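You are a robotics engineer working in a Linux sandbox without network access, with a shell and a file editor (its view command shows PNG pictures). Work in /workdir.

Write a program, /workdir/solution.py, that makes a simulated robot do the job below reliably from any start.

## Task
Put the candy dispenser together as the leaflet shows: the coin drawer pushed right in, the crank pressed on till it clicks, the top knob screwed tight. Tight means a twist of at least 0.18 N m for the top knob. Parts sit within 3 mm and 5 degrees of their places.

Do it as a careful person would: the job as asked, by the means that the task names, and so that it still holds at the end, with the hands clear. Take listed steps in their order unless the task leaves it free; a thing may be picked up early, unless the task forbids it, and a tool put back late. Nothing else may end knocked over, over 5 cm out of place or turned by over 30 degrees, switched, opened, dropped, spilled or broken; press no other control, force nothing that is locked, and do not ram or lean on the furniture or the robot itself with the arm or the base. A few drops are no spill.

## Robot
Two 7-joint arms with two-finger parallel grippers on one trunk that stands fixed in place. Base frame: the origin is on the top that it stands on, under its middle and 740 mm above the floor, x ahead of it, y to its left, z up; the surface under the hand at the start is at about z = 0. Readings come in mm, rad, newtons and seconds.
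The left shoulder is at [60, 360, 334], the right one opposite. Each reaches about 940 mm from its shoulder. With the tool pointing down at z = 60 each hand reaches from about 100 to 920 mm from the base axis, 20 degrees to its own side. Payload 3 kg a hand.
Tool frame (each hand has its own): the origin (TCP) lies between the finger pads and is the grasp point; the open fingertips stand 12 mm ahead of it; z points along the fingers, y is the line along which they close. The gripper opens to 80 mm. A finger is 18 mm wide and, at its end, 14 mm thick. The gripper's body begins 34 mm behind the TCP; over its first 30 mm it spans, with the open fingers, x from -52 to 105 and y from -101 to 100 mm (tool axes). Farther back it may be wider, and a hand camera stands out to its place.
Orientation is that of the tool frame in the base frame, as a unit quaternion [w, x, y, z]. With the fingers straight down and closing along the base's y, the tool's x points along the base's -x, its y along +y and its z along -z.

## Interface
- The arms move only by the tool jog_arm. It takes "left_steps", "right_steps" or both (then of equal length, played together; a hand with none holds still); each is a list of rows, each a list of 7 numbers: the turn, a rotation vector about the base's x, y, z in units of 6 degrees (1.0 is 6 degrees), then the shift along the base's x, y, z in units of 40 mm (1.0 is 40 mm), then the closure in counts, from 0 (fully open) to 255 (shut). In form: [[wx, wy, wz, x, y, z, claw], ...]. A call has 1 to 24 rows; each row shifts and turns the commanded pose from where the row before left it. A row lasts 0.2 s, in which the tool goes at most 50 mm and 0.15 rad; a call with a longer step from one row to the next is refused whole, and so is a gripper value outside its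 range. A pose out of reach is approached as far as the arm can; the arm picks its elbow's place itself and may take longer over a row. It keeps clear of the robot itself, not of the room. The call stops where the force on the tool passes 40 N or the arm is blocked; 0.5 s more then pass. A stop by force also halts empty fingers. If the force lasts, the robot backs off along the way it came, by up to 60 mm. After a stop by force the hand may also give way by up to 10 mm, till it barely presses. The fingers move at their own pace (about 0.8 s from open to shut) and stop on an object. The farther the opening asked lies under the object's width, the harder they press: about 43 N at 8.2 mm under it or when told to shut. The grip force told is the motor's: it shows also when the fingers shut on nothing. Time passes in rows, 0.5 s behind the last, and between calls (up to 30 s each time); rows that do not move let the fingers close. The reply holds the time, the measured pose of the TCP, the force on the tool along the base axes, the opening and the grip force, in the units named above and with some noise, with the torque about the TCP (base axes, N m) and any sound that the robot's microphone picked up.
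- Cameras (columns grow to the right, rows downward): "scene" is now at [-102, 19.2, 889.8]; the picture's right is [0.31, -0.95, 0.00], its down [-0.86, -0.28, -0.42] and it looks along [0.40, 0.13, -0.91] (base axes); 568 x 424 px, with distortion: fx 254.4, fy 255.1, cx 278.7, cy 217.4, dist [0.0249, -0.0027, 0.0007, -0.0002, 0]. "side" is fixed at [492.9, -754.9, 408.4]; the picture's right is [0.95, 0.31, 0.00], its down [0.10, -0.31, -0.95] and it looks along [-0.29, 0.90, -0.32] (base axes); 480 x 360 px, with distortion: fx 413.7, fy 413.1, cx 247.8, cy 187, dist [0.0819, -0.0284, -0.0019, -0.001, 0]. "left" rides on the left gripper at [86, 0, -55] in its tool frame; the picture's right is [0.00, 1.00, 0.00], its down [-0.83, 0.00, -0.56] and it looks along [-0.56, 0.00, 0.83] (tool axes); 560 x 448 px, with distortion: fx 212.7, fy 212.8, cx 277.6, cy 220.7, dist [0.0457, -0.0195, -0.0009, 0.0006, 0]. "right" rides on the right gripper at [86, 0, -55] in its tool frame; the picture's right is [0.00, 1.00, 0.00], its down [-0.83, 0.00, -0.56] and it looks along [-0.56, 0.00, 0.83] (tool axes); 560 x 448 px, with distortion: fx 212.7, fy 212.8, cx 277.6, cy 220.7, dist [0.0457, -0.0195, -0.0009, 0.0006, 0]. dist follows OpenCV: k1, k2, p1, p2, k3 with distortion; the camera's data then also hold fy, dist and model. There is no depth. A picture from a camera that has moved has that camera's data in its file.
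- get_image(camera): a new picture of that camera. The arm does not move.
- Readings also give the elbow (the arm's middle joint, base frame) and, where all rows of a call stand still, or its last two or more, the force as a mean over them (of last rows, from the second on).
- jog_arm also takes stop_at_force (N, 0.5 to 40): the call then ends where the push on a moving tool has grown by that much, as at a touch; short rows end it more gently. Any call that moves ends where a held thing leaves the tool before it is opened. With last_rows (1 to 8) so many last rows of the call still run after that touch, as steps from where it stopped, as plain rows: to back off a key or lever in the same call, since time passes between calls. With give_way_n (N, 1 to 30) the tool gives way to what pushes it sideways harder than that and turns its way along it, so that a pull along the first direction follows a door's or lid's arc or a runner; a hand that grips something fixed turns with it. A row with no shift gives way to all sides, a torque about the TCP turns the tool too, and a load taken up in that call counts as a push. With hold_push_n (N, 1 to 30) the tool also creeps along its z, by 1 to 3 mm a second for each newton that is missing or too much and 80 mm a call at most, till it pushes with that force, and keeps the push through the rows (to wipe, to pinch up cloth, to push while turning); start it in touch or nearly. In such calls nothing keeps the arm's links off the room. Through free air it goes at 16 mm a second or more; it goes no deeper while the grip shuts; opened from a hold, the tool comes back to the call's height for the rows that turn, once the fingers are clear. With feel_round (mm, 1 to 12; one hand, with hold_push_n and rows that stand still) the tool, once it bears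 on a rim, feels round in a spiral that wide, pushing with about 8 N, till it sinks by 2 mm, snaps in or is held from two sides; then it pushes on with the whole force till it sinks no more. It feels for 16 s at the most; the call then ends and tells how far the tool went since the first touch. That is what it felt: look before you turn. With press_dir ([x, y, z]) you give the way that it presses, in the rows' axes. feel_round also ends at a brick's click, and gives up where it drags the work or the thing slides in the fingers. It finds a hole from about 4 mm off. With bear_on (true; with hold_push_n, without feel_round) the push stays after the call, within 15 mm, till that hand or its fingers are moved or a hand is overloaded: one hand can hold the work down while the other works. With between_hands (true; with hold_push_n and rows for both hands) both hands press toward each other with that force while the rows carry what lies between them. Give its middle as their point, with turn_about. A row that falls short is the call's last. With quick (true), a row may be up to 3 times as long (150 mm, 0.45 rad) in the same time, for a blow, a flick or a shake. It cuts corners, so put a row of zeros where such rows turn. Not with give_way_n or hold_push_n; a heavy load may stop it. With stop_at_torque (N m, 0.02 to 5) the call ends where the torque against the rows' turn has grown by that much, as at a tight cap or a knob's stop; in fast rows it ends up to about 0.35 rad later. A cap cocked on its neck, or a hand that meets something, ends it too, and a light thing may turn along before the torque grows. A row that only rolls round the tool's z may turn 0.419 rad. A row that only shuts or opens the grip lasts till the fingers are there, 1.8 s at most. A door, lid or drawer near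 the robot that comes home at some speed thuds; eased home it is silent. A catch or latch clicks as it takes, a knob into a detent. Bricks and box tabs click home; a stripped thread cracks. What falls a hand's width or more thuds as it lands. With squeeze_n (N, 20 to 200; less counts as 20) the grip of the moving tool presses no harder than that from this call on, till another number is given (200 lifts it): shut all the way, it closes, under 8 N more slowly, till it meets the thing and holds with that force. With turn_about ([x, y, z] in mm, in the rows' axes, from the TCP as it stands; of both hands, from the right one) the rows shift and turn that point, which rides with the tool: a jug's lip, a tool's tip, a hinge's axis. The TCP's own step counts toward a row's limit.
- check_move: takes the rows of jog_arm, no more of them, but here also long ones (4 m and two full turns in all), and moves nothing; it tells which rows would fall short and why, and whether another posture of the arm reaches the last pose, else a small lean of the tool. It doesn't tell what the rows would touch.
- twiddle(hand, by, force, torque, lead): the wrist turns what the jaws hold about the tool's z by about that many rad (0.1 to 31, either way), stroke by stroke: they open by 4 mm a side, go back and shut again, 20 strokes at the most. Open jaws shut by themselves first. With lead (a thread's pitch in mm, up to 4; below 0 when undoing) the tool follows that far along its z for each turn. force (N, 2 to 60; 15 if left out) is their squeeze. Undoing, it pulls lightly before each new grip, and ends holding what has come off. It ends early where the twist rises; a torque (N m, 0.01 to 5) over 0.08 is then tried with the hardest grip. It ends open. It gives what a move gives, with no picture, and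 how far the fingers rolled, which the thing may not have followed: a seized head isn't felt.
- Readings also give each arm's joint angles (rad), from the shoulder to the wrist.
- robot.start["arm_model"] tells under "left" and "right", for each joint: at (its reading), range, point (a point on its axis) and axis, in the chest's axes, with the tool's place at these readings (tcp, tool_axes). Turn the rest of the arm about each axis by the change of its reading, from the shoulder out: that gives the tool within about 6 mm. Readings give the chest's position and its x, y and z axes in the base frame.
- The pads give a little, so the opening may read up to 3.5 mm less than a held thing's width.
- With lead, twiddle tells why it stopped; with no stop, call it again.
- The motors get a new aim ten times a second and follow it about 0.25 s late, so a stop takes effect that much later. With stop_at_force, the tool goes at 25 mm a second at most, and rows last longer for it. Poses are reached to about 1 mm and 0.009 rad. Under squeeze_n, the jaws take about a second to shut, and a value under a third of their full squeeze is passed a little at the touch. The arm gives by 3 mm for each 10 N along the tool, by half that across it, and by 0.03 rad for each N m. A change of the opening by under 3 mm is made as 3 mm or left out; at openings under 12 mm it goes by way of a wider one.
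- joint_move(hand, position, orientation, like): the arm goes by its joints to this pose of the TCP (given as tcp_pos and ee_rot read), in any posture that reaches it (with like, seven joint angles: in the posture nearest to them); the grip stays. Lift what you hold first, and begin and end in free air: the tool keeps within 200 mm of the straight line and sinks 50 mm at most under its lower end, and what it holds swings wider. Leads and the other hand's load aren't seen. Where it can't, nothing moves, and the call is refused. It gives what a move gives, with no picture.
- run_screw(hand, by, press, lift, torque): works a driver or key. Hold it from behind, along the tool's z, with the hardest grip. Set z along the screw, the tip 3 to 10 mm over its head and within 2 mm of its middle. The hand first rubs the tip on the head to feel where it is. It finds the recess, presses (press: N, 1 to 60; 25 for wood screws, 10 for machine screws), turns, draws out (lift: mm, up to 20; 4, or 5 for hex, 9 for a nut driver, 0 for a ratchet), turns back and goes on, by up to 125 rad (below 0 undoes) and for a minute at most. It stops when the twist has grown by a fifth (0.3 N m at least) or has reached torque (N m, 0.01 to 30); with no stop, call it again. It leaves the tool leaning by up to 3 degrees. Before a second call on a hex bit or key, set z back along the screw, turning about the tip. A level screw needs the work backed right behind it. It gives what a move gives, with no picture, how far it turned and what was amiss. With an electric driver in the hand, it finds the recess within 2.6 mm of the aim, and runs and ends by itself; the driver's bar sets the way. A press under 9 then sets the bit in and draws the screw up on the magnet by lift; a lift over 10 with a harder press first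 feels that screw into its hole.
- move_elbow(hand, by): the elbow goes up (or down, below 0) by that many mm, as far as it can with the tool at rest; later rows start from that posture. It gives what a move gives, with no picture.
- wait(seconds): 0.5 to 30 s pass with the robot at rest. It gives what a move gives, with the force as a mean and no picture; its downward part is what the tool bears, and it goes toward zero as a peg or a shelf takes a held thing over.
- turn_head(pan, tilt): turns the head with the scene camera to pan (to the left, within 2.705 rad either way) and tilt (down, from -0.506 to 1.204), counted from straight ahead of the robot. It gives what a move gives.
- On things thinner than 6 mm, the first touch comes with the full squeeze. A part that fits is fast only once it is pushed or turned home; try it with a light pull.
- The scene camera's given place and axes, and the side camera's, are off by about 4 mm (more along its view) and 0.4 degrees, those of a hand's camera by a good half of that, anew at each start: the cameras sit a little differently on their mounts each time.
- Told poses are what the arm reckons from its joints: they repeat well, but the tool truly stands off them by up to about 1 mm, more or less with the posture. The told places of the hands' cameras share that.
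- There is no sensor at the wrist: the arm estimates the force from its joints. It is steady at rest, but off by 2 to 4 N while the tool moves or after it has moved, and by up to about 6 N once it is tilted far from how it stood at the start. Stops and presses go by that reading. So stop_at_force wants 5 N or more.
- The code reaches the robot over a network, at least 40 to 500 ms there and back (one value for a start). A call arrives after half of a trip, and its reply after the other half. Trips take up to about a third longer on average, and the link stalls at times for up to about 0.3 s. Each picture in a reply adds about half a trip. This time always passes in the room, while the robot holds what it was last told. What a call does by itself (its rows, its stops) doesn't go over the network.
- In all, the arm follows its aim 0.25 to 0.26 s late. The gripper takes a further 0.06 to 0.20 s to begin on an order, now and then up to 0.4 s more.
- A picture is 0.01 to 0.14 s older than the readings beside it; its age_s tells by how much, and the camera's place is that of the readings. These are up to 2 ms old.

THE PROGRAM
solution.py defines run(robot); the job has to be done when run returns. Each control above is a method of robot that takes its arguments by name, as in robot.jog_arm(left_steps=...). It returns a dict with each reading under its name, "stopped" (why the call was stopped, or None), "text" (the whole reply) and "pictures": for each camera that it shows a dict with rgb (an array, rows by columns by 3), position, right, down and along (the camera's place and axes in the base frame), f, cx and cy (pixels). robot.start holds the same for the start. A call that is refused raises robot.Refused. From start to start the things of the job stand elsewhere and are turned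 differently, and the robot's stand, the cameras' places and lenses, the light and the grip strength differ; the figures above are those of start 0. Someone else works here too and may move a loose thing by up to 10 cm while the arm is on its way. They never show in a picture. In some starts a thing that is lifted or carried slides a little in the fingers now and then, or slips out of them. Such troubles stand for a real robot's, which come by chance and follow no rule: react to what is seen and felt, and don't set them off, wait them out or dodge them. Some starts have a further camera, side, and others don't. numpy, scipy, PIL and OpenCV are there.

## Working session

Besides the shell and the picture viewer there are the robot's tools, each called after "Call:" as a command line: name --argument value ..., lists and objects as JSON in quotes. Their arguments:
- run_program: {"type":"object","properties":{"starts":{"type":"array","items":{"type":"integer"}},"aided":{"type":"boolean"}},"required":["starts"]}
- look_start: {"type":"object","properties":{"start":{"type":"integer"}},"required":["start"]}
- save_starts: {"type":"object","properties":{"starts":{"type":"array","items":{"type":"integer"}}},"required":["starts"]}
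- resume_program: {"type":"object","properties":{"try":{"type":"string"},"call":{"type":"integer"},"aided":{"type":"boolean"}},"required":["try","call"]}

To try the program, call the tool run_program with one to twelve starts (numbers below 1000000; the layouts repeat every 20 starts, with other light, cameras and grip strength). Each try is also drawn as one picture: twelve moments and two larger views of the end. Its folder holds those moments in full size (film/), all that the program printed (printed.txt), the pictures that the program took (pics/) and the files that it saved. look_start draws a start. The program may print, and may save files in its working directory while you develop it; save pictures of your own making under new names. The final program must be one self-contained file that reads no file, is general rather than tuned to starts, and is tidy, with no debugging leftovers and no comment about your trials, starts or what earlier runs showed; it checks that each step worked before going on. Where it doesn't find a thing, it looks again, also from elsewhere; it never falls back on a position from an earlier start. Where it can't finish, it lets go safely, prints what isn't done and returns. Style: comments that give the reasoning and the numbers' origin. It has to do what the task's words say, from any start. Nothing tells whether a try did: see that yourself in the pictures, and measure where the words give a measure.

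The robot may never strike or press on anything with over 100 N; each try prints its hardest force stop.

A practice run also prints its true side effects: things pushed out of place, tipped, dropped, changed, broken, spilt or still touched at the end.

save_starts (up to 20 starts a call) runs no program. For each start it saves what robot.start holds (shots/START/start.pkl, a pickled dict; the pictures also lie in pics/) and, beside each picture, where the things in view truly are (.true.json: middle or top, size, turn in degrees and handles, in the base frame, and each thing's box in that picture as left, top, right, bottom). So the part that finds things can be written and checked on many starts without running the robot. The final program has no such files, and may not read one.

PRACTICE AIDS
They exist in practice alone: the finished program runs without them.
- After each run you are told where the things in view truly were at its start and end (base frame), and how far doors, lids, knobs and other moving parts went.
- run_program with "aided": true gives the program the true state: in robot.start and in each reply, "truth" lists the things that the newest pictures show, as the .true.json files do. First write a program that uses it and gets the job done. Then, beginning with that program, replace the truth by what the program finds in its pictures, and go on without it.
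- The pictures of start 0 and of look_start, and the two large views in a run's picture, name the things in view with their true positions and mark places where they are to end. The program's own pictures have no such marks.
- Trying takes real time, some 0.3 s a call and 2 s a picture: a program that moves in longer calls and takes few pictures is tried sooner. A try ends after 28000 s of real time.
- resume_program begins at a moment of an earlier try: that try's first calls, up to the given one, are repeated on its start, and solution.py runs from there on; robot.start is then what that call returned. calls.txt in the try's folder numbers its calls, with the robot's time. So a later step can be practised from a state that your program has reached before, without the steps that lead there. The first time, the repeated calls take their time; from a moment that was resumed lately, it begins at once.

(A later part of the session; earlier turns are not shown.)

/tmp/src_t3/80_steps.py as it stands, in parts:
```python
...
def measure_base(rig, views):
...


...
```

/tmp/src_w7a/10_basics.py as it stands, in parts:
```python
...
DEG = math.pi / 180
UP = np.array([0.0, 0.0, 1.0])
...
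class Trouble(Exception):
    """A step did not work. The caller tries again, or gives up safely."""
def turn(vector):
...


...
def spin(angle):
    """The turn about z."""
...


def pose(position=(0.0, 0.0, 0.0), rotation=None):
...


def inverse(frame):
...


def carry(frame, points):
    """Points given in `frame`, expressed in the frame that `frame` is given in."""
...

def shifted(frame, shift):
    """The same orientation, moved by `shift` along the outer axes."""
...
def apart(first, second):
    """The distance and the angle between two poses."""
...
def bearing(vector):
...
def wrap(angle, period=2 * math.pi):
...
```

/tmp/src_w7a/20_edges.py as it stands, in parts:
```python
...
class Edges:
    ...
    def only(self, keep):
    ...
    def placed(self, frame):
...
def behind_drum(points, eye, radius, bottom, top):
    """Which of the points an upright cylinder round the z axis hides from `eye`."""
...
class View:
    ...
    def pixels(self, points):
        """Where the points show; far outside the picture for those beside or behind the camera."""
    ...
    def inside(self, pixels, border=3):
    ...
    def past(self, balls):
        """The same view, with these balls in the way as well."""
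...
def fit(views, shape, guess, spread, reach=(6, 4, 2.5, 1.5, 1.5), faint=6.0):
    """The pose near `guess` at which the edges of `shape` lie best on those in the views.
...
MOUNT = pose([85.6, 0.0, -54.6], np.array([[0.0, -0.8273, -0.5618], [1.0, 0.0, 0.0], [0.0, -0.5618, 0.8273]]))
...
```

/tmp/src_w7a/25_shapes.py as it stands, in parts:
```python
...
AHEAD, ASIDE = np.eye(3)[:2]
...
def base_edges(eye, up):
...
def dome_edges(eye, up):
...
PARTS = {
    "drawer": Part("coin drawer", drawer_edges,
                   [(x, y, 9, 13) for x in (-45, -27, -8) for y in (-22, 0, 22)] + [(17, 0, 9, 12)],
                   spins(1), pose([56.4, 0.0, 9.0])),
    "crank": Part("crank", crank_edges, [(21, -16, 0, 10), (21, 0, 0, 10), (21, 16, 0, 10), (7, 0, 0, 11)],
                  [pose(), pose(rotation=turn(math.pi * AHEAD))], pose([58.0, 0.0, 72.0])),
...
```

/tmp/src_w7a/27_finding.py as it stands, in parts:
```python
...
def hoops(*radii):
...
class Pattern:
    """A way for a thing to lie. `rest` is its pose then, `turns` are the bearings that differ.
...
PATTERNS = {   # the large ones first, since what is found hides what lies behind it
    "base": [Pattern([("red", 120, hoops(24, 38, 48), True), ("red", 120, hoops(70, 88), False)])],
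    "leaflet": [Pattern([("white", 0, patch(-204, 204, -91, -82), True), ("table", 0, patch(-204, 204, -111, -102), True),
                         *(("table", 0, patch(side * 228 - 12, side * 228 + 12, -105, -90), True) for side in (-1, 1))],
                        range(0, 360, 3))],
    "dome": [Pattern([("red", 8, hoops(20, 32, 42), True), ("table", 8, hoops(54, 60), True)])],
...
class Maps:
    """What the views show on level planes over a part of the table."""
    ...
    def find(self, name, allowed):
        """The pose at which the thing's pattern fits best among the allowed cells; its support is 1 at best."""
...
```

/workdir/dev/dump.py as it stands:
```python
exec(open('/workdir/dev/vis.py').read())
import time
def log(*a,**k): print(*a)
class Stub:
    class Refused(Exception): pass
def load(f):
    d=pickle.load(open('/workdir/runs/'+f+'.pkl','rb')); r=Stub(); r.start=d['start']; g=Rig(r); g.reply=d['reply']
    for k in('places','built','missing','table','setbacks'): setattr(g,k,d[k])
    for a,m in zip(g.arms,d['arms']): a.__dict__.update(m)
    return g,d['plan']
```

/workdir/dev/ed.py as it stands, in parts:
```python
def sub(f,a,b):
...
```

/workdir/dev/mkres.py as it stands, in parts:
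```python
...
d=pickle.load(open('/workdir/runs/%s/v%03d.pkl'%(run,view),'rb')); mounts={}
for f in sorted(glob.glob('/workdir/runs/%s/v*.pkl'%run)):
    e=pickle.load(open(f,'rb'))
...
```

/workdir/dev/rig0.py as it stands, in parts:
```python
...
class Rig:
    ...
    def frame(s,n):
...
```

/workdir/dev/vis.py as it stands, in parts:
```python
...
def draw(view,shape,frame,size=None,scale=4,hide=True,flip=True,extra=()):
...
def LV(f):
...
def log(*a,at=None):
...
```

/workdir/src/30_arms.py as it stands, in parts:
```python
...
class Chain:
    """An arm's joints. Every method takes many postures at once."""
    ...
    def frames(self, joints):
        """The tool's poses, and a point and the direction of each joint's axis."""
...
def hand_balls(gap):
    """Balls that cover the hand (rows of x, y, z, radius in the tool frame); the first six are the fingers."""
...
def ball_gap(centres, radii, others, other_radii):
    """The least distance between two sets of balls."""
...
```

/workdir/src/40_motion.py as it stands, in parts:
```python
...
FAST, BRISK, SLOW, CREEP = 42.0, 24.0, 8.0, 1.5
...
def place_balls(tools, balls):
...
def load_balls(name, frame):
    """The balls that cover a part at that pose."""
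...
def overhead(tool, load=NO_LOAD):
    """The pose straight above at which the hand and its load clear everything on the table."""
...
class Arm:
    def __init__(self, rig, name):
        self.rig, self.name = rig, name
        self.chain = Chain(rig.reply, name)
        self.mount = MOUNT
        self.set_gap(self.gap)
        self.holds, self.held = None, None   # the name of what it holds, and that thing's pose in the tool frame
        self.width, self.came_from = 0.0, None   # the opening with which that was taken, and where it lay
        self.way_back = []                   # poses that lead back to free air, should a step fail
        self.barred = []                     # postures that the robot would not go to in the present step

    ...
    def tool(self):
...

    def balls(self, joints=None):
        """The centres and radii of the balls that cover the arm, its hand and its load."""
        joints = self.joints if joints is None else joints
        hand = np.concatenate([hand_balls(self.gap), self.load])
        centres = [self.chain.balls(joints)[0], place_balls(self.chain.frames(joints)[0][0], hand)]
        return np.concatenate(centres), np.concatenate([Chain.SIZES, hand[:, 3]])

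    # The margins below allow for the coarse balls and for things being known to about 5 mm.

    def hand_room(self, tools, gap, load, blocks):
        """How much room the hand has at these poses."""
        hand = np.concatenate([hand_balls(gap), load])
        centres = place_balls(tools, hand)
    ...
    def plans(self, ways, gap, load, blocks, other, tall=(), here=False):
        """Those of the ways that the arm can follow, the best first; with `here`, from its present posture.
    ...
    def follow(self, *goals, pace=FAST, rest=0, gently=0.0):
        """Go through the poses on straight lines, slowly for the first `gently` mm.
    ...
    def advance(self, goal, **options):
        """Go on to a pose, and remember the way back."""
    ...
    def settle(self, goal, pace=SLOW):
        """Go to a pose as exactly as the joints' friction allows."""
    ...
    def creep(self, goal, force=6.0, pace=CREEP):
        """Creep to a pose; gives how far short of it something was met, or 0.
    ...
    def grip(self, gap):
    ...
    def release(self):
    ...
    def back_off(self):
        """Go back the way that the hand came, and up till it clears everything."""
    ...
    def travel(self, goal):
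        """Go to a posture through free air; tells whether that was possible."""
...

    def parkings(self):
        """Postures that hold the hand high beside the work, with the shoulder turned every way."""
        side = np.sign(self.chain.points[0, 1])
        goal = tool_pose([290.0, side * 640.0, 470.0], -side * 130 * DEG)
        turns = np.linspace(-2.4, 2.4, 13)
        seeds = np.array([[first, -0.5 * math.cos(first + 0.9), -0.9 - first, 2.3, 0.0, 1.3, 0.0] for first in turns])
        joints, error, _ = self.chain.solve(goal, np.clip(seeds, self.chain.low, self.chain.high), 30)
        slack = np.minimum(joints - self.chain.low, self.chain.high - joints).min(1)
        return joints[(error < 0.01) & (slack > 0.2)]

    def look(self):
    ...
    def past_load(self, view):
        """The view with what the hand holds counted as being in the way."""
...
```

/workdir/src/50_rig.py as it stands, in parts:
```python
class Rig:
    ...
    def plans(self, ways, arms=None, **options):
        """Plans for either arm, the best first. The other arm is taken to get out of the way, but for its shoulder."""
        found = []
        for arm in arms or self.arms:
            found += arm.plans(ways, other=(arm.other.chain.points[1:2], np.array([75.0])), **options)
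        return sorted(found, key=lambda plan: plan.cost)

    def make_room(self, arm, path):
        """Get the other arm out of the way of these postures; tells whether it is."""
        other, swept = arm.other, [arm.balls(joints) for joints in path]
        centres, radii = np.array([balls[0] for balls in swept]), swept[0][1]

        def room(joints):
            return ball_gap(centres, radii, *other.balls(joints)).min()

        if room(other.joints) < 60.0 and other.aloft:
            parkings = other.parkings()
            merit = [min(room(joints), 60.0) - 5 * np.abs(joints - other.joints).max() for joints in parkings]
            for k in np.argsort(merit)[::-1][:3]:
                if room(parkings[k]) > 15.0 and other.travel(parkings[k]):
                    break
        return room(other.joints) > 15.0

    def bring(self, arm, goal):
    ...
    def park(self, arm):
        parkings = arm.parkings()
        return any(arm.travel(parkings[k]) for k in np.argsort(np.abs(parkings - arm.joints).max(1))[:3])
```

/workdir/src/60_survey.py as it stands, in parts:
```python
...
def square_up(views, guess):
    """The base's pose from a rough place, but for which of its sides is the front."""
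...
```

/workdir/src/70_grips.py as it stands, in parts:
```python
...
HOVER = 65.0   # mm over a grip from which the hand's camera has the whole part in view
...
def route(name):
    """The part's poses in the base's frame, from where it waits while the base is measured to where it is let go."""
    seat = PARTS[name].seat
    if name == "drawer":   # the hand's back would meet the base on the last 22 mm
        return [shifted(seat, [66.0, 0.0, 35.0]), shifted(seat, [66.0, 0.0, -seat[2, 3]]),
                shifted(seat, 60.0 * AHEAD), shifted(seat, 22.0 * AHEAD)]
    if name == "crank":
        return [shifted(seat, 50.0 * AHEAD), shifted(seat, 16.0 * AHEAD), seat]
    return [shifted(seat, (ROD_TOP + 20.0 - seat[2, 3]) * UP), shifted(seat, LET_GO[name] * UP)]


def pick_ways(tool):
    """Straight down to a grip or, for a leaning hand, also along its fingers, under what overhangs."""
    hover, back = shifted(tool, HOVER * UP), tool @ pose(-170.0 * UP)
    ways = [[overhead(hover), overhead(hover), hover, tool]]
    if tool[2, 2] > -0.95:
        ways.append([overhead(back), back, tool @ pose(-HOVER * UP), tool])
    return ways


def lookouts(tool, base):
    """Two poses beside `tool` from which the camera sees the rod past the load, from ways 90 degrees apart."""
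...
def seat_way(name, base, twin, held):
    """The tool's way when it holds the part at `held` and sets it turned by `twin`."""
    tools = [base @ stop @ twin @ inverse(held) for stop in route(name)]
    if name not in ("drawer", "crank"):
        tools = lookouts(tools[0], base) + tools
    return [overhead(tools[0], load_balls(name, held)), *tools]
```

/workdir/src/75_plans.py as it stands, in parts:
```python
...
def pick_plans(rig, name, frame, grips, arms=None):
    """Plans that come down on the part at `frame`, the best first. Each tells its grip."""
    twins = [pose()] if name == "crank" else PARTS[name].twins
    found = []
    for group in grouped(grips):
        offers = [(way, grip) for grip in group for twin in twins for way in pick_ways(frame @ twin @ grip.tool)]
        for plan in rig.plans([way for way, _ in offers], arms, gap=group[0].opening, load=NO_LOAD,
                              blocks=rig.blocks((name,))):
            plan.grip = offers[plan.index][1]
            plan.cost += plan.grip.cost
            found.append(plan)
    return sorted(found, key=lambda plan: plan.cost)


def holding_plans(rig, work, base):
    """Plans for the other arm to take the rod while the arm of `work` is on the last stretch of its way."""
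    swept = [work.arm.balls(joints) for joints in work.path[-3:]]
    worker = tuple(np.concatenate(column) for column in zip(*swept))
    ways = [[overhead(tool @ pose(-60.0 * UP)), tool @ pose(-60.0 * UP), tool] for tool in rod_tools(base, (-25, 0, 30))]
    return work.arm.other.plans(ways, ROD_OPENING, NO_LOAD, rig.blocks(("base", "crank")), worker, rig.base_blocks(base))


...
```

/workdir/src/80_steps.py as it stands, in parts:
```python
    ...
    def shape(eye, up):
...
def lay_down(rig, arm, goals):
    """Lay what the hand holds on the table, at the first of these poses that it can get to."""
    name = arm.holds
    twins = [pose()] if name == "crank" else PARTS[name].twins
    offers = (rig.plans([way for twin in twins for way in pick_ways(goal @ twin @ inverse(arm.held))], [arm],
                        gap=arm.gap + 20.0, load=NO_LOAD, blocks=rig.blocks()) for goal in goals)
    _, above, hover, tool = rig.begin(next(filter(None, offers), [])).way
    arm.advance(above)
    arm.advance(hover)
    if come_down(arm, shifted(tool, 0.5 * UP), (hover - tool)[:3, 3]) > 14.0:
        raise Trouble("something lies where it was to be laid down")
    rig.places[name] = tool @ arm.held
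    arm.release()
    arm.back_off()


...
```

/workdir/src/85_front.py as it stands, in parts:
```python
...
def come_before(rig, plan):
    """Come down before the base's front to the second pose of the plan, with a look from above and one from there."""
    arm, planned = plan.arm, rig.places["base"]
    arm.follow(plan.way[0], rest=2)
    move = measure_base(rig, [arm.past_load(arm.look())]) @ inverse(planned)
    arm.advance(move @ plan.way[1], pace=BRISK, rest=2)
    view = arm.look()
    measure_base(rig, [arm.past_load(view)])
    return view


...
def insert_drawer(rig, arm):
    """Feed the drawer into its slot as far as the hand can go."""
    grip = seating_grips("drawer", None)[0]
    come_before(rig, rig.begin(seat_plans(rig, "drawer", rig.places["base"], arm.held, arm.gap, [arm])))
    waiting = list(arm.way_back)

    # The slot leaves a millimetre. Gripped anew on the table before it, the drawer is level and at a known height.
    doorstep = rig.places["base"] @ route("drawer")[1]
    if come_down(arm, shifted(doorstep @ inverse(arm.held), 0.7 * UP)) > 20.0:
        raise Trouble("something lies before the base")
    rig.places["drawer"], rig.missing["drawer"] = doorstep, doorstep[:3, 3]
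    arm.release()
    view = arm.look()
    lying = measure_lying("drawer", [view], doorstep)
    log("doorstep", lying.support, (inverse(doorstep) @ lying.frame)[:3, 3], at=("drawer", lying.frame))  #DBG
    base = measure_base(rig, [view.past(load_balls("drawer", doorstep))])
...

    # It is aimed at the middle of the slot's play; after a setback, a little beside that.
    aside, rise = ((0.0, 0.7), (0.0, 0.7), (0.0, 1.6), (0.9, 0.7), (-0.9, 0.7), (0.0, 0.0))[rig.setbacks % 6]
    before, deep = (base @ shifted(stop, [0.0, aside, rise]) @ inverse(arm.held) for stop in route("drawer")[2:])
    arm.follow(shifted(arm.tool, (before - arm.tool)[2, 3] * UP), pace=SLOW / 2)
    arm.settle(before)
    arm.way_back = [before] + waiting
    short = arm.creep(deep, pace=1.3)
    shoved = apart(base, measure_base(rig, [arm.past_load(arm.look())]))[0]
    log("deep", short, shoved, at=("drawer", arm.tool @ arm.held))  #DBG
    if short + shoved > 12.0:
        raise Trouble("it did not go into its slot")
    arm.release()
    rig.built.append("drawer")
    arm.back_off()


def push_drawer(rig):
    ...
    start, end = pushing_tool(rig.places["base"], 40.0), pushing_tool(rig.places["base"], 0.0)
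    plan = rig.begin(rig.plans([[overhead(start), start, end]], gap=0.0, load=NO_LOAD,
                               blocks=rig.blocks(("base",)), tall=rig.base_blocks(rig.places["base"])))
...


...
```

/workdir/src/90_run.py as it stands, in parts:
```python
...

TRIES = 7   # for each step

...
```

```bash
cd /workdir && cat > /tmp/b.py <<'E'
exec(open('/workdir/dev/dump.py').read())
for f in ('034_start118/d09','034_start118/d14','034_start120/d06','034_start120/d01','034_start120/d02','034_start120/d04'):
    g,pl=load(f)
    if pl is None: print(f,'nopl'); continue
    name,way,path=pl; a=[m for m in g.arms if m.name==name][0]; o=a.other
    sw=[a.balls(j) for j in path]; C=np.array([s[0] for s in sw]); R=sw[0][1]
    P=o.parkings(); print(f,name,way[-1][:3,3],a.holds,'now',ball_gap(C,R,*o.balls()).min().round(),o.joints,[(round(j[0],1),round(ball_gap(C,R,*o.balls(j)).min())) for j in P])
E
python3 /tmp/b.py; grep "check\|barred" runs/034_start120/printed.txt | head -8 | cut -c1-520
```

```text
034_start118/d09 left [ 102.  -189.    20.3] None now -32.0 [ 0.14 -0.88 -0.67  2.27 -0.5   1.62  0.51] [(np.float64(-1.8), -80), (np.float64(-1.5), -81), (np.float64(-1.2), -39), (np.float64(-0.8), -11), (np.float64(-0.4), -20), (np.float64(-0.1), -32), (np.float64(0.2), -30), (np.float64(1.3), -78), (np.float64(1.4), -79)]
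034_start118/d14 left [ 102.  -189.    20.3] None now -12.0 [ 0.14 -0.88 -0.67  2.27 -0.5   1.62  0.51] [(np.float64(-1.8), -80), (np.float64(-1.5), -55), (np.float64(-1.2), -26), (np.float64(-0.8), -27), (np.float64(-0.4), -35), (np.float64(-0.1), -27), (np.float64(0.2), -10), (np.float64(1.3), -78), (np.float64(1.4), -79)]
034_start120/d06 left [384.  570.   28.8] None now 78.0 [ 0.45 -0.1   0.34  2.18  0.04  1.06 -0.27] [(np.float64(-1.8), 184), (np.float64(-1.5), 210), (np.float64(-1.2), 249), (np.float64(-0.8), 296), (np.float64(-0.4), 345), (np.float64(-0.1), 357), (np.float64(0.2), 359), (np.float64(1.3), 178), (np.float64(1.4), 188)]
034_start120/d01 right [313.9   63.79  71.97] crank now 19.0 [-0.81 -0.62 -0.06  2.31 -0.03  1.46  0.02] [(np.float64(-1.8), -64), (np.float64(-1.5), -30), (np.float64(-1.2), 10), (np.float64(-0.8), 19), (np.float64(-0.4), 4), (np.float64(-0.1), 2), (np.float64(0.2), 12), (np.float64(1.3), -70), (np.float64(1.4), -59)]
034_start120/d02 right [313.9   63.79  71.97] crank now 19.0 [-0.81 -0.62 -0.06  2.31 -0.03  1.46  0.02] [(np.float64(-1.8), -64), (np.float64(-1.5), -30), (np.float64(-1.2), 10), (np.float64(-0.8), 19), (np.float64(-0.4), 4), (np.float64(-0.1), 2), (np.float64(0.2), 12), (np.float64(1.3), -70), (np.float64(1.4), -59)]
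034_start120/d04 right [313.9   63.79  71.97] crank now 19.0 [-0.81 -0.62 -0.06  2.31 -0.03  1.46  0.02] [(np.float64(-1.8), -64), (np.float64(-1.5), -30), (np.float64(-1.2), 10), (np.float64(-0.8), 19), (np.float64(-0.4), 4), (np.float64(-0.1), 2), (np.float64(0.2), 12), (np.float64(1.3), -70), (np.float64(1.4), -59)]
 315/ 61 v23    > check right [313.9  63.8  72. ] head -29 lean 60 [ 1.6  0.1 -0.1  2.1 -0.9  1.6 -0.9] right hand would fall short: row 2, 3, 4 (row 2: the arm would meet the other arm; short by 187.0 mm and 0.0 rad; another posture of the arm reaches the last pose)
 315/ 61 v23 barred right [313.9  63.8  72. ] [ 1.6  0.1 -0.1  2.1 -0.9  1.6 -0.9] [d01]
 317/ 62 v23    > check right [313.9  63.8  72. ] head -29 lean 60 [ 1.   0.1  0.5  2.1 -0.9  1.6 -0.8] right hand would fall short: row 2, 3, 4 (row 2: the arm would meet the other arm; short by 189.0 mm and 0.0 rad; another posture of the arm reaches the last pose)
 317/ 62 v23 barred right [313.9  63.8  72. ] [ 1.   0.1  0.5  2.1 -0.9  1.6 -0.9] [d02]
 319/ 62 v23    > check right [313.9  63.8  72. ] head -29 lean 60 [ 0.7  0.1  0.8  2.1 -1.   1.6 -0.8] right hand would fall short: row 2, 3, 4 (row 2: the arm would meet the other arm; short by 192.0 mm and 0.0 rad; another posture of the arm reaches the last pose)
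 319/ 62 v23 barred right [313.9  63.8  72. ] [ 0.6  0.1  0.9  2.1 -1.   1.6 -0.8] [d04]
 773/105 v61 barred left [384.  570.   28.8] [ 1.5  0.8 -2.2  2.5  0.7  1.3  1.7] [d06]
 773/105 v61 barred left [384.  570.   28.8] [ 1.5  0.8 -2.2  2.5  0.6  1.3  0.7] [d07]
```

```bash
cd /workdir && cp -r src /tmp/src_w8a && cat > /tmp/e.py <<'E'
exec(open('/workdir/dev/ed.py').read())
# --- drawer: clear of the pin, look past the load
sub('70_grips.py','''    if name == "drawer":   # the hand's back would meet the base on the last 22 mm
        return [shifted(seat, [66.0, 0.0, 35.0]), shifted(seat, [66.0, 0.0, -seat[2, 3]]),
''','''    if name == "drawer":   # it passes the crank's pin by 8 mm; the hand's back would meet the base on the last 22 mm
        return [shifted(seat, [76.0, 0.0, 35.0]), shifted(seat, [76.0, 0.0, -seat[2, 3]]),
''')
sub('70_grips.py','''    if name not in ("drawer", "crank"):
        tools = lookouts(tools[0], base) + tools
    return [overhead(tools[0], load_balls(name, held)), *tools]
''','''    load = load_balls(name, held)
    if name in ("drawer", "crank"):   # the drawer hides the base from above, unless it is tipped aside
        lookout = tools[0] @ pose(rotation=turn(-32 * DEG * ASIDE * (name == "drawer")))
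        return [overhead(lookout, load), overhead(tools[0], load), *tools]
    tools = lookouts(tools[0], base) + tools
    return [overhead(tools[0], load), *tools]
''')
sub('85_front.py','''    """Come down before the base's front to the second pose of the plan, with a look from above and one from there."""''',
'''    """Come down before the base's front to the third pose of the plan, with a look from the first and one from there."""''')
sub('85_front.py','''    arm.advance(move @ plan.way[1], pace=BRISK, rest=2)
''','''    arm.follow(move @ plan.way[1], rest=1)
    arm.advance(move @ plan.way[2], pace=BRISK, rest=2)
''')
sub('85_front.py','[[overhead(start), start, end]]','[[overhead(start), overhead(start), start, end]]')
sub('85_front.py','    waiting = list(arm.way_back)\n','    waiting = [arm.tool] + arm.way_back\n')
sub('85_front.py','''    # It is aimed at the middle of the slot's play; after a setback, a little beside that.
    aside, rise = ((0.0, 0.7), (0.0, 0.7), (0.0, 1.6), (0.9, 0.7), (-0.9, 0.7), (0.0, 0.0))[rig.setbacks % 6]
    before, deep = (base @ shifted(stop, [0.0, aside, rise]) @ inverse(arm.held) for stop in route("drawer")[2:])
    arm.follow(shifted(arm.tool, (before - arm.tool)[2, 3] * UP), pace=SLOW / 2)
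    arm.settle(before)
    arm.way_back = [before] + waiting
    short = arm.creep(deep, pace=1.3)
    shoved = apart(base, measure_base(rig, [arm.past_load(arm.look())]))[0]
    log("deep", short, shoved, at=("drawer", arm.tool @ arm.held))  #DBG
    if short + shoved > 12.0:
        raise Trouble("it did not go into its slot")
    arm.release()
    rig.built.append("drawer")
    arm.back_off()
''','''    # It is aimed at the middle of the slot's play, and where it catches, a little beside that.
    arm.follow(shifted(arm.tool, PARTS["drawer"].seat[2, 3] * UP), pace=SLOW / 2)
    for aside, rise in ((0.0, 0.7), (0.0, 0.7), (0.0, 1.4), (0.9, 0.7), (-0.9, 0.7), (0.0, 0.1)):
        before, deep = (base @ shifted(stop, [0.0, aside, rise]) @ inverse(arm.held) for stop in route("drawer")[2:])
        arm.settle(before)
        arm.way_back = [before] + waiting
        short = arm.creep(deep, pace=1.3)
        stood, base = base, measure_base(rig, [arm.past_load(arm.look())])
        log("deep", short, apart(stood, base)[0], arm.tool[2, 3] - tool[2, 3], at=("drawer", arm.tool @ arm.held))  #DBG
        if short + apart(stood, base)[0] < 12.0:
            arm.release()
            rig.built.append("drawer")
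            return arm.back_off()
    raise Trouble("it did not go into its slot")
''')
# --- the other arm: as far as it can truly get out of the way
sub('40_motion.py','''    def balls(self, joints=None):
        """The centres and radii of the balls that cover the arm, its hand and its load."""
        joints = self.joints if joints is None else joints
        hand = np.concatenate([hand_balls(self.gap), self.load])
        centres = [self.chain.balls(joints)[0], place_balls(self.chain.frames(joints)[0][0], hand)]
        return np.concatenate(centres), np.concatenate([Chain.SIZES, hand[:, 3]])
''','''    def balls(self, joints=None):
        """The centres and radii of the balls that cover the arm, its hand and its load, in one posture or many."""
        joints = self.joints if joints is None else joints
        hand = np.concatenate([hand_balls(self.gap), self.load])
        centres = np.concatenate([self.chain.balls(joints), place_balls(self.chain.frames(joints)[0], hand)], 1)
        return centres.reshape(-1, 3), np.tile(np.concatenate([Chain.SIZES, hand[:, 3]]), len(centres))

    def room_from(self, postures, centres, radii):
        """For each of the postures, how far it is from these balls."""
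        own, sizes = self.balls(postures)
        return ball_gap(own.reshape(len(postures), -1, 3), sizes[:len(sizes) // len(postures)], centres, radii)
''')
sub('40_motion.py','''    def parkings(self):
        """Postures that hold the hand high beside the work, with the shoulder turned every way."""''','''    def find_parkings(self):
        """Postures that hold the hand high beside the work, with the shoulder turned every way."""''')
sub('40_motion.py','''        self.mount = MOUNT
''','''        self.parkings = self.find_parkings()
        self.mount = MOUNT
''')
sub('50_rig.py','''        """Plans for either arm, the best first. The other arm is taken to get out of the way, but for its shoulder."""
        found = []
        for arm in arms or self.arms:
            found += arm.plans(ways, other=(arm.other.chain.points[1:2], np.array([75.0])), **options)
        return sorted(found, key=lambda plan: plan.cost)

    def make_room(self, arm, path):
        """Get the other arm out of the way of these postures; tells whether it is."""
        other, swept = arm.other, [arm.balls(joints) for joints in path]
        centres, radii = np.array([balls[0] for balls in swept]), swept[0][1]

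        def room(joints):
            return ball_gap(centres, radii, *other.balls(joints)).min()

        if room(other.joints) < 60.0 and other.aloft:
            parkings = other.parkings()
            merit = [min(room(joints), 60.0) - 5 * np.abs(joints - other.joints).max() for joints in parkings]
            for k in np.argsort(merit)[::-1][:3]:
                if room(parkings[k]) > 15.0 and other.travel(parkings[k]):
                    break
        return room(other.joints) > 15.0
''','''        """Plans for either arm, the best first. The other arm is taken to get out of the way as far as it can."""
        found = []
        for arm in arms or self.arms:
            shoulder = arm.other.chain.points[1]
            for plan in arm.plans(ways, other=(shoulder[None], np.array([75.0])), **options):
                centres, radii = arm.balls(plan.path)
                near = np.linalg.norm(centres - shoulder, axis=1) < radii + 230.0
                room = arm.other.room_from(arm.other.parkings, centres[near], radii[near]).max() if near.any() else 99.0
                plan.cost += max(45.0 - room, 0.0) ** 2 / 200.0
                found += [plan] * bool(room > 17.0)
        return sorted(found, key=lambda plan: plan.cost)

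    def make_room(self, arm, path):
        """Get the other arm out of the way of these postures; tells whether it is."""
        other, swept = arm.other, arm.balls(path)
        if other.room_from(other.joints[None], *swept)[0] < 60.0 and other.aloft:
            rooms = other.room_from(other.parkings, *swept)
            for k in np.argsort(5 * np.abs(other.parkings - other.joints).max(1) - np.minimum(rooms, 60.0))[:3]:
                if rooms[k] > 15.0 and other.travel(other.parkings[k]):
                    break
        return other.room_from(other.joints[None], *swept)[0] > 15.0
''')
sub('50_rig.py','''        parkings = arm.parkings()
        return any(arm.travel(parkings[k]) for k in np.argsort(np.abs(parkings - arm.joints).max(1))[:3])''','''        return any(arm.travel(arm.parkings[k]) for k in np.argsort(np.abs(arm.parkings - arm.joints).max(1))[:3])''')
sub('75_plans.py','''    swept = [work.arm.balls(joints) for joints in work.path[-3:]]
    worker = tuple(np.concatenate(column) for column in zip(*swept))
''','''    worker = work.arm.balls(work.path[-3:])
''')
sub('90_run.py','TRIES = 7 ','TRIES = 10 ')
# --- the lift with the load
sub('70_grips.py','''def pick_ways(tool):
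    """Straight down to a grip or, for a leaning hand, also along its fingers, under what overhangs."""
    hover, back = shifted(tool, HOVER * UP), tool @ pose(-170.0 * UP)
    ways = [[overhead(hover), overhead(hover), hover, tool]]
    if tool[2, 2] > -0.95:
        ways.append([overhead(back), back, tool @ pose(-HOVER * UP), tool])
''','''def pick_ways(tool, load):
    """Straight down to a grip or, for a leaning hand, also along its fingers, under what overhangs."""
    hover, back = shifted(tool, HOVER * UP), tool @ pose(-170.0 * UP)
    ways = [[overhead(hover, load), overhead(hover, load), hover, tool]]
    if tool[2, 2] > -0.95:
        ways.append([overhead(back, load), back, tool @ pose(-HOVER * UP), tool])
''')
sub('75_plans.py','''        offers = [(way, grip) for grip in group for twin in twins for way in pick_ways(frame @ twin @ grip.tool)]
''','''        offers = [(way, grip) for grip in group for twin in twins
                  for way in pick_ways(frame @ twin @ grip.tool, load_balls(name, inverse(grip.tool)))]
''')
sub('80_steps.py','pick_ways(goal @ twin @ inverse(arm.held))], [arm],','pick_ways(goal @ twin @ inverse(arm.held), arm.load)], [arm],')
E
python3 /tmp/e.py && grep -n "barred\|SETBACK\|take " runs/034_start120/printed.txt | cut -c1-150 | tail -22
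cat > /tmp/a.py <<'E'
exec(open('/workdir/dev/vis.py').read())
def topped(eye,up):
    seat=PARTS['dome'].seat; base=base_edges(eye,up)
    return base.only(~behind_drum(base.point,eye,47.0,231.0,245.0))+dome_edges(eye-seat[:3,3],up).placed(seat)
def domeonly(eye,up):
    seat=PARTS['dome'].seat
    return dome_edges(eye-seat[:3,3],up).placed(seat)
ims=[]
for r,ns in (('034_start118',(85,86)),('034_start118',(91,92)),('034_start118',(109,110)),('034_start120',(71,72)),('034_start120',(73,)),('028_start116',(65,66)),('028_start116',(67,))):
    V=[]
    for n in ns:
        d=pickle.load(open('runs/%s/v%03d.pkl'%(r,n),'rb')); v=LV('runs/%s/v%03d'%(r,n))
        if d['holds']: v=v.past(load_balls('knob',v.tool@d['held']))
        V.append(v)
    B=d['places']['base']; T=d['T']
    for nm,sh in(('old',base_edges),('top',topped),('dome',domeonly)):
        f=fit(V,sh,B,[5,5,.7,0,0,.1],(9,6,4,2.5,1.5,1.5)); print(r,ns,d['holds'],nm,round(f.support,2),f.count,np.array(T['dome']['centre'])[:2]-f.frame[:2,3],f.frame[2,3].round(1), round(wrap(T['base']['yaw']*DEG-90*DEG-bearing(f.frame[:3,0]))/DEG,1))
        if nm=='top' and len(ims)<6: ims.append(draw(V[0],sh,f.frame,size=400))
cv2.imwrite('/tmp/m.png',np.vstack([np.hstack(ims[:3]),np.hstack(ims[3:6])])[...,::-1])
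E
python3 /tmp/a.py
```

```text
77: 514/ 89 v33 take wheel left lean 47 cost 0.94
87: 573/ 92 v38 take guard left lean 47 cost 0.29
97: 630/ 96 v43 take gasket right lean 47 cost 0.71
108: 684/ 99 v49 take globe left lean 0 cost 0.74
119: 733/102 v55 take ring right lean 0 cost 1.83
129: 773/105 v61 barred left [384.  570.   28.8] [ 1.5  0.8 -2.2  2.5  0.7  1.3  1.7] [d06]
130: 773/105 v61 barred left [384.  570.   28.8] [ 1.5  0.8 -2.2  2.5  0.6  1.3  0.7] [d07]
131: 777/105 v61 take dome left lean 0 cost 0.82
141: 824/108 v66 barred left [  69.  -171.    20.3] [-0.   0.5  1.7  2.1 -0.5  1.2 -0.4] [d08]
142: 824/108 v66 barred left [  69.  -171.    20.3] [-0.   0.5  1.7  2.1 -0.5  1.2 -0.2] [d09]
143: 824/108 v66 barred left [  69.  -171.    20.3] [-0.1  0.3  1.7  2.1 -0.4  1.1  0.5] [d10]
144: 824/108 v66 barred left [  69.  -171.    20.3] [-0.1  0.4  1.7  2.1 -0.5  1.2  0.1] [d11]
145: 824/108 v66 barred left [  69.  -171.    20.3] [-0.1  0.4  1.7  2.1 -0.5  1.2 -2. ] [d12]
146: 824/108 v66 barred left [  69.  -171.    20.3] [ 0.6 -0.1  0.9  2.1  0.1  1.1 -2.4] [d13]
147: 824/108 v66 barred left [  69.  -171.    20.3] [ 0.   0.6  1.7  2.1 -0.6  1.2 -3.5] [d14]
148: 824/108 v66 barred left [  69.  -171.    20.3] [-0.   0.5  1.7  2.1 -0.5  1.2 -0.7] [d15]
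149: 824/108 v66 barred left [  69.  -171.    20.3] [ 0.6 -0.1  0.9  2.1  0.1  1.1 -1.1] [d16]
150: 824/108 v66 SETBACK no arm can get there [d17]
151: 824/109 v66 barred left [  69.  -171.    20.3] [ 0.6 -0.1  0.9  2.1  0.1  1.1 -0.1] [d18]
152: 824/109 v66 SETBACK no arm can get there [d19]
153: 838/114 v66 take knob left lean -14 cost 0.62
156: 874/116 v68 take knob left lean 0 cost 0.24
034_start118 (85, 86) knob old 0.19 766 [-0.5  0.1] -0.1 -0.4
034_start118 (85, 86) knob top 0.48 718 [-0.56  0.18] -0.4 -0.3
034_start118 (85, 86) knob dome 0.87 280 [-0.57  0.18] -0.4 -0.2
034_start118 (91, 92) knob old 0.06 929 [-10.7 -15.6] -0.0 29.4
034_start118 (91, 92) knob top 0.08 886 [ -8.68 -15.79] -0.0 28.0
034_start118 (91, 92) knob dome 0.07 280 [ -9.36 -19.72] -0.0 34.2
034_start118 (109, 110) knob old 0.11 925 [ -0.94 -10.82] -0.0 12.0
034_start118 (109, 110) knob top 0.17 890 [ 0.9 -7.2] 0.1 7.4
034_start118 (109, 110) knob dome 0.09 280 [-1.91 -5.71] -0.1 16.6
034_start120 (71, 72) knob old 0.42 779 [ 0.15 -0.94] -0.1 -0.6
034_start120 (71, 72) knob top 0.64 704 [-0.41 -1.2 ] -0.2 -0.7
034_start120 (71, 72) knob dome 0.69 280 [-0.5  -1.17] -0.2 -0.2
034_start120 (73,) None old 0.4 393 [-0.49 -0.87] -0.1 -0.6
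034_start120 (73,) None top 0.67 349 [-0.51 -0.94] -0.5 -0.6
034_start120 (73,) None dome 0.61 140 [-0.39 -1.03] -0.4 -0.6
028_start116 (65, 66) knob old 0.26 925 [ 0.22 -0.19] 0.0 0.9
028_start116 (65, 66) knob top 0.44 878 [ 0.05 -0.43] 0.0 0.5
028_start116 (65, 66) knob dome 0.61 280 [-0.03 -0.49] 0.0 0.9
028_start116 (67,) None old 0.35 385 [ 1.8  -1.07] 0.0 0.5
028_start116 (67,) None top 0.49 360 [ 1.35 -1.02] 0.6 0.6
028_start116 (67,) None dome 0.62 140 [ 0.57 -0.57] -0.3 0.8
```

```bash
cd /workdir && cat > /tmp/a.py <<'E'
exec(open('/workdir/dev/vis.py').read())
PATTERNS['b2']=[Pattern([("red", 120, hoops(50,53), True), ("table", 120, hoops(15,30,42), False),("red", 120, hoops(70, 88), False)])]
PATTERNS['b3']=[Pattern([("red", 238, hoops(20,32,42), True), ("red", 238, hoops(60, 70), False)])]
for r in ('034_start118','034_start120','028_start116'):
  for f in sorted(glob.glob('runs/%s/v*.pkl'%r)):
    d=pickle.load(open(f,'rb'))
    if d['holds'] or 'base' not in d['T'] or d['camera'][2,3]<380 or len(d['built'])<3: continue
    v=LV(f).past(np.column_stack(d['other'])); t=d['T']['base']; B=pose([*t['centre'][:2],0],spin((t['yaw']-90)*DEG))@pose([-3,0,0])
    if not v.inside(v.pixels(carry(B,[0,0,120])),40): continue
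    m=Maps([v],B[:2,3]+np.array([[-250.],[250.]])); ok=np.ones(m.cells.shape[:2],bool); s=f[5:]+' '+d['built'][-1]+' off %.0f'%np.linalg.norm((v.eye-B[:3,3])[:2])
    for n in('base','b2')+(('b3',) if 'dome' in d['built'] else ()):
        F=m.find(n,ok)
        if F.frame is None: s+=' | none'; continue
        s+=' | %s %.2f %s'%(n,F.support,(F.frame-B)[:2,3].round())
        if n=='b2':
            q=square_up([v],F.frame); s+=' sq %.2f %s %.0f'%(q.support,(q.frame-B)[:2,3].round(),wrap(bearing(q.frame[:3,0])-bearing(B[:3,0]),90*DEG)/DEG)
    print(s)
E
python3 /tmp/a.py
```

```text
034_start118/v053.pkl wheel off 285 | base 0.65 [ -7. -76.] | b2 0.56 [  8. -16.] sq 0.85 [2. 1.] -0
034_start118/v058.pkl guard off 146 | base 0.59 [-22.  17.] | b2 0.79 [-4.  5.] sq 0.69 [ 1. -1.] -0
034_start118/v076.pkl ring off 571 | base 0.52 [-43. 140.] | b2 0.32 [-25.  83.] sq 0.24 [-11.  55.] 30
034_start118/v080.pkl dome off 87 | base 0.61 [ -4. -34.] | b2 0.58 [ -4. -37.] sq 0.22 [ -1. -17.] 21 | b3 0.79 [2. 2.]
034_start118/v083.pkl dome off 341 | base 0.55 [47. 59.] | b2 0.37 [17. 23.] sq 0.49 [2. 0.] 1 | b3 0.36 [ 74. 134.]
034_start118/v087.pkl dome off 4 | base 0.73 [ 8. 11.] | b2 0.76 [11. -7.] sq 0.16 [ 20. -15.] -28 | b3 0.89 [ 2. -1.]
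034_start118/v088.pkl dome off 207 | base 0.76 [-85. -28.] | b2 0.70 [-103.  -16.] sq 0.07 [-92.  -8.] -33 | b3 0.83 [5. 2.]
034_start118/v089.pkl dome off 502 | base 0.17 [ 23. 143.] | b2 0.07 [ 23. 137.] sq 0.10 [ 16. 117.] -40 | b3 0.01 [ 35. 248.]
034_start118/v093.pkl dome off 24 | base 0.70 [2. 2.] | b2 0.76 [  8. -13.] sq 0.17 [10.  6.] -45 | b3 0.90 [2. 2.]
034_start118/v094.pkl dome off 199 | base 0.78 [-67. -52.] | b2 0.69 [-73. -52.] sq 0.23 [-55. -43.] -13 | b3 0.77 [5. 2.]
034_start118/v099.pkl dome off 13 | base 0.75 [8. 8.] | b2 0.77 [ 11. -13.] sq 0.17 [ 20. -25.] -40 | b3 0.92 [2. 2.]
034_start118/v100.pkl dome off 202 | base 0.69 [-76. -58.] | b2 0.66 [-94. -49.] sq 0.12 [-102.  -52.] -21 | b3 0.85 [2. 2.]
034_start118/v105.pkl dome off 16 | base 0.70 [5. 5.] | b2 0.75 [ 11. -10.] sq 0.20 [ 23. -22.] -24 | b3 0.90 [2. 2.]
034_start118/v106.pkl dome off 203 | base 0.75 [-73. -52.] | b2 0.68 [-79. -55.] sq 0.24 [-60. -41.] -21 | b3 0.76 [2. 2.]
034_start118/v107.pkl dome off 509 | base 0.48 [-13. 158.] | b2 0.29 [-22. 143.] sq 0.18 [-44. 102.] -36 | b3 0.16 [ 32. 230.]
034_start120/v056.pkl globe off 254 | base 0.55 [-19. -61.] | b2 0.49 [ -1. -22.] sq 0.52 [-1. -2.] 1
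034_start120/v066.pkl dome off 88 | base 0.62 [ 32. -25.] | b2 0.56 [ 44. -22.] sq 0.13 [ 41. -17.] 25 | b3 0.76 [ 8. -1.]
034_start120/v069.pkl dome off 349 | base 0.82 [47. 74.] | b2 0.58 [41. 59.] sq 0.21 [36. 57.] 28 | b3 0.48 [ 86. 164.]
034_start120/v073.pkl knob off 74 | base 0.67 [29. -7.] | b2 0.59 [ 32. -19.] sq 0.16 [ 30. -12.] 34 | b3 0.72 [-1.  2.]
034_start120/v074.pkl knob off 89 | base 0.73 [ 20. -34.] | b2 0.69 [ 20. -40.] sq 0.24 [ 29. -40.] -12 | b3 0.76 [-1. -1.]
028_start116/v037.pkl guard off 184 | base 0.61 [-28.  14.] | b2 0.69 [-1.  5.] sq 0.74 [ 1. -0.] -1
028_start116/v058.pkl ring off 398 | base 0.79 [-19.  95.] | b2 0.59 [-13.  95.] sq 0.22 [-11.  75.] -22
028_start116/v067.pkl knob off 72 | base 0.70 [26. -7.] | b2 0.64 [ 32. -10.] sq 0.16 [32. -7.] -29 | b3 0.74 [-1.  2.]
028_start116/v068.pkl knob off 84 | base 0.72 [ 20. -34.] | b2 0.69 [ 29. -28.] sq 0.17 [ 47. -37.] -26 | b3 0.72 [-1.  2.]
```

```bash
cd /workdir && tail -22 runs/034_start120/printed.txt | cut -c1-210; grep -h "seated" runs/0{28,31,34}_*/printed.txt | cut -c14-140 | sort | head -40; cat runs/034_start120/calls.txt | tail -12 | cut -c1-250
```

```text
 824/109 v66 SETBACK no arm can get there [d19]
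 838/114 v66 take knob left lean -14 cost 0.62
 839/115 v67 find knob 0.92 | true-est [-2. -3.  0.]
 842/115 v68 lying knob 0.70 92 | true-est [-0.3 -0.6 -0. ]
 874/116 v68 take knob left lean 0 cost 0.24
 876/116 v69 find knob 0.93 | true-est [-2.  1.  0.]
 879/116 v70 lying knob 0.86 91 | true-est [-0.4 -0.6 -0. ]
 902/118 v72 base 0.42 779 | true-est [0.3 0.2 0.2] yaw -1
 902/118 v72 rod [-0.1 -0.  -0. ] 0.50 12
 902/118 v72 in hand knob 26.60 (0.61, 66, array([ 0.1, -0.1, -0.6]), array([ 0. , -0.6,  0. ])) (0.63, 65, array([ 0.1, -0.3, -0.6]), array([-0.6, -0.8, -0. ])) | true-est [-0.  -0.6  0.1]
 912/118 v72 threading 265.54 | true-est [ 0.1 -1.1 -1.5]
 912/118 v72 down 0.00 | true-est [ 0.1 -1.1 -1.5]
 915/118 v72 STEP tightening the knob
 918/119 v73 base 0.40 393 | true-est [-0.4  0.2  0.1] yaw -1
 980/119 v73 twiddle 0.20 12.01 None [387.6  24.8 282.4] | true-est [-0.5 -0.9  4. ]
1025/119 v73 twiddle 0.20 12.01 None [387.1  25.5 279.6] | true-est [-0.5 -0.9  2. ]
1076/119 v73 twiddle 0.20 12.01 None [387.4  25.6 276.7] | true-est [-0.5 -0.9  0. ]
1101/119 v73 twiddle 0.20 1.55 the twist at the wrist rose to the torque asked for [387.2  25.7 276. ] | true-est [-0.5 -0.9 -1. ]
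1116/119 v73 twiddle 0.40 0.45 the twist at the wrist rose to the torque asked for [387.3  27.  276.4] | true-est [ 0.5 -0.9 -1. ]
1119/119 v74 seated knob [-0.1 -0.6  1.5] [0.1 0.1 0. ] 0.50 92 | true-est [ 0.5 -0.9 -1. ]
The candy dispenser is put together.
1121/119 v74 END
seated dome [ 0.1 -0.2 -1.1] [-0.3  0.6  0. ] 0.80 140 | true-est [ 0.4 -0.1  0. ]
seated dome [ 0.2  0.1 -0.7] [-0.4  0.6  0. ] 0.80 140 | true-est [ 0.4 -0.   0. ]
seated dome [ 1.5  0.5 -0.6] [-0.4  0.4 -0. ] 0.73 140 | true-est [1.9 0.9 0. ]
seated dome [-0.5  0.2 -0.6] [-0.  -0.3  0. ] 0.78 140 | true-est [ 0.5 -0.9  0. ]
seated gasket [ 0.3 -0.5  0.3] [ 0.2 -0.1 -0. ] 0.51 155 | true-est [0.3 0.3 0.3]
seated gasket [ 0.9 -2.8  3.5] [ 0.8  0.3 -0. ] 0.48 157 | true-est [ 0.3 -0.5  0.3]
seated gasket [ 1.4 -2.1  3.4] [ 0.5  0.4 -0. ] 0.39 156 | true-est [ 0.8 -0.8  0.3]
seated gasket [-0.  -0.5  0.6] [-0.9  1.  -0. ] 0.53 150 | true-est [0.1 0.6 0.3]
seated gasket [0.1 1.3 2.5] [ 0.2  0.7 -0. ] 0.50 155 | true-est [0.7 0.6 0.3]
seated globe [ 0.2  0.1 -0.5] [0.  0.3 0. ] 0.34 392 | true-est [ 0.7 -0.2  0. ]
seated globe [ 0.7  0.1 -0.1] [-0.6 -0.7  0. ] 0.37 392 | true-est [0.4 1.3 0. ]
seated globe [-0.4 -0.  -0.4] [-0.3 -0.9  0. ] 0.45 392 | true-est [-0.3 -0.1  0. ]
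seated globe [-0.5 -0.5 -0.1] [-0.3  1.2  0. ] 0.49 392 | true-est [-0.4  0.7  0. ]
seated guard [ 0.1 -0.2 -1. ] [ 0.3 -0.2  0.9] 0.84 247 | true-est [-0.3 -1.   0. ] yaw 0
seated guard [ 0.2 -0.4 -1.9] [-0.2 -0.2 -0.2] 0.88 244 | true-est [ 0.1  0.2 -0. ] yaw -0
seated guard [ 1.  -0.3 -1.9] [-0.1 -0.5 -0.2] 0.85 246 | true-est [-0.2  1.9  0. ] yaw -1
seated guard [-0.3  0.4 -1.7] [-0.1 -1.   1.6] 0.87 250 | true-est [-0.9 -2.1  0. ] yaw 2
seated guard [-0.5 -0.1 -1.2] [-0.  -0.5  1. ] 0.85 249 | true-est [ 1. -1.  0.] yaw 1
seated knob [-0.1 -0.6  1.5] [0.1 0.1 0. ] 0.50 92 | true-est [ 0.5 -0.9 -1. ]
seated knob [0.4 0.4 1. ] [0.2 0.2 0. ] 0.37 92 | true-est [ 0.8 -1.1 -1. ]
seated ring [ 0.7 -0.7 -0.4] [-0.  -0.1  0. ] 0.72 157 | true-est [ 2.6 -0.3  0. ]
seated ring [ 1.1  0.9 -0.2] [-0.5 -0.4 -0. ] 0.73 157 | true-est [1.1 0.5 0. ]
seated ring [-0.  -0.9 -0.5] [-0.1 -0.1  0. ] 0.95 157 | true-est [-0.7  1.2  0. ]
seated ring [-0.4  0.8  0.4] [ 0.8  0.2 -0. ] 0.68 157 | true-est [-0.3 -0.8  0. ]
seated wheel [ 0.6 -0.2 -3. ] [-0.1 -0.5 -1.3] 0.93 223 | true-est [-0.   1.3 -0. ] yaw -1
seated wheel [ 0.7  0.  -2.6] [-0.3 -0.4 -1.5] 0.91 227 | true-est [-0.5  1.4  0. ] yaw -1
seated wheel [-0.1 -0.4 -1.9] [ 0.  -0.  -0.2] 0.97 227 | true-est [-0.8 -0.6  0. ] yaw -1
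seated wheel [-0.2 -0.4 -1.8] [-0.3 -0.1  0.1] 0.91 227 | true-est [ 1.7 -0.2 -0. ] yaw -0
seated wheel [-0.9 -1.3 -1.9] [ 0.3 -0.4 -7.6] 0.90 227 | true-est [ 3.1 -0.9  0. ] yaw -7
472 925.9 s jog_arm
473 927.2 s jog_arm
474 928.6 s jog_arm
475 980.5 s twiddle
476 1024.7 s twiddle
477 1076.5 s twiddle
478 1101.2 s twiddle
479 1115.9 s twiddle
480 1117.4 s jog_arm
481 1119.4 s jog_arm
482 1119.6 s get_image
483 1121.0 s jog_arm
```

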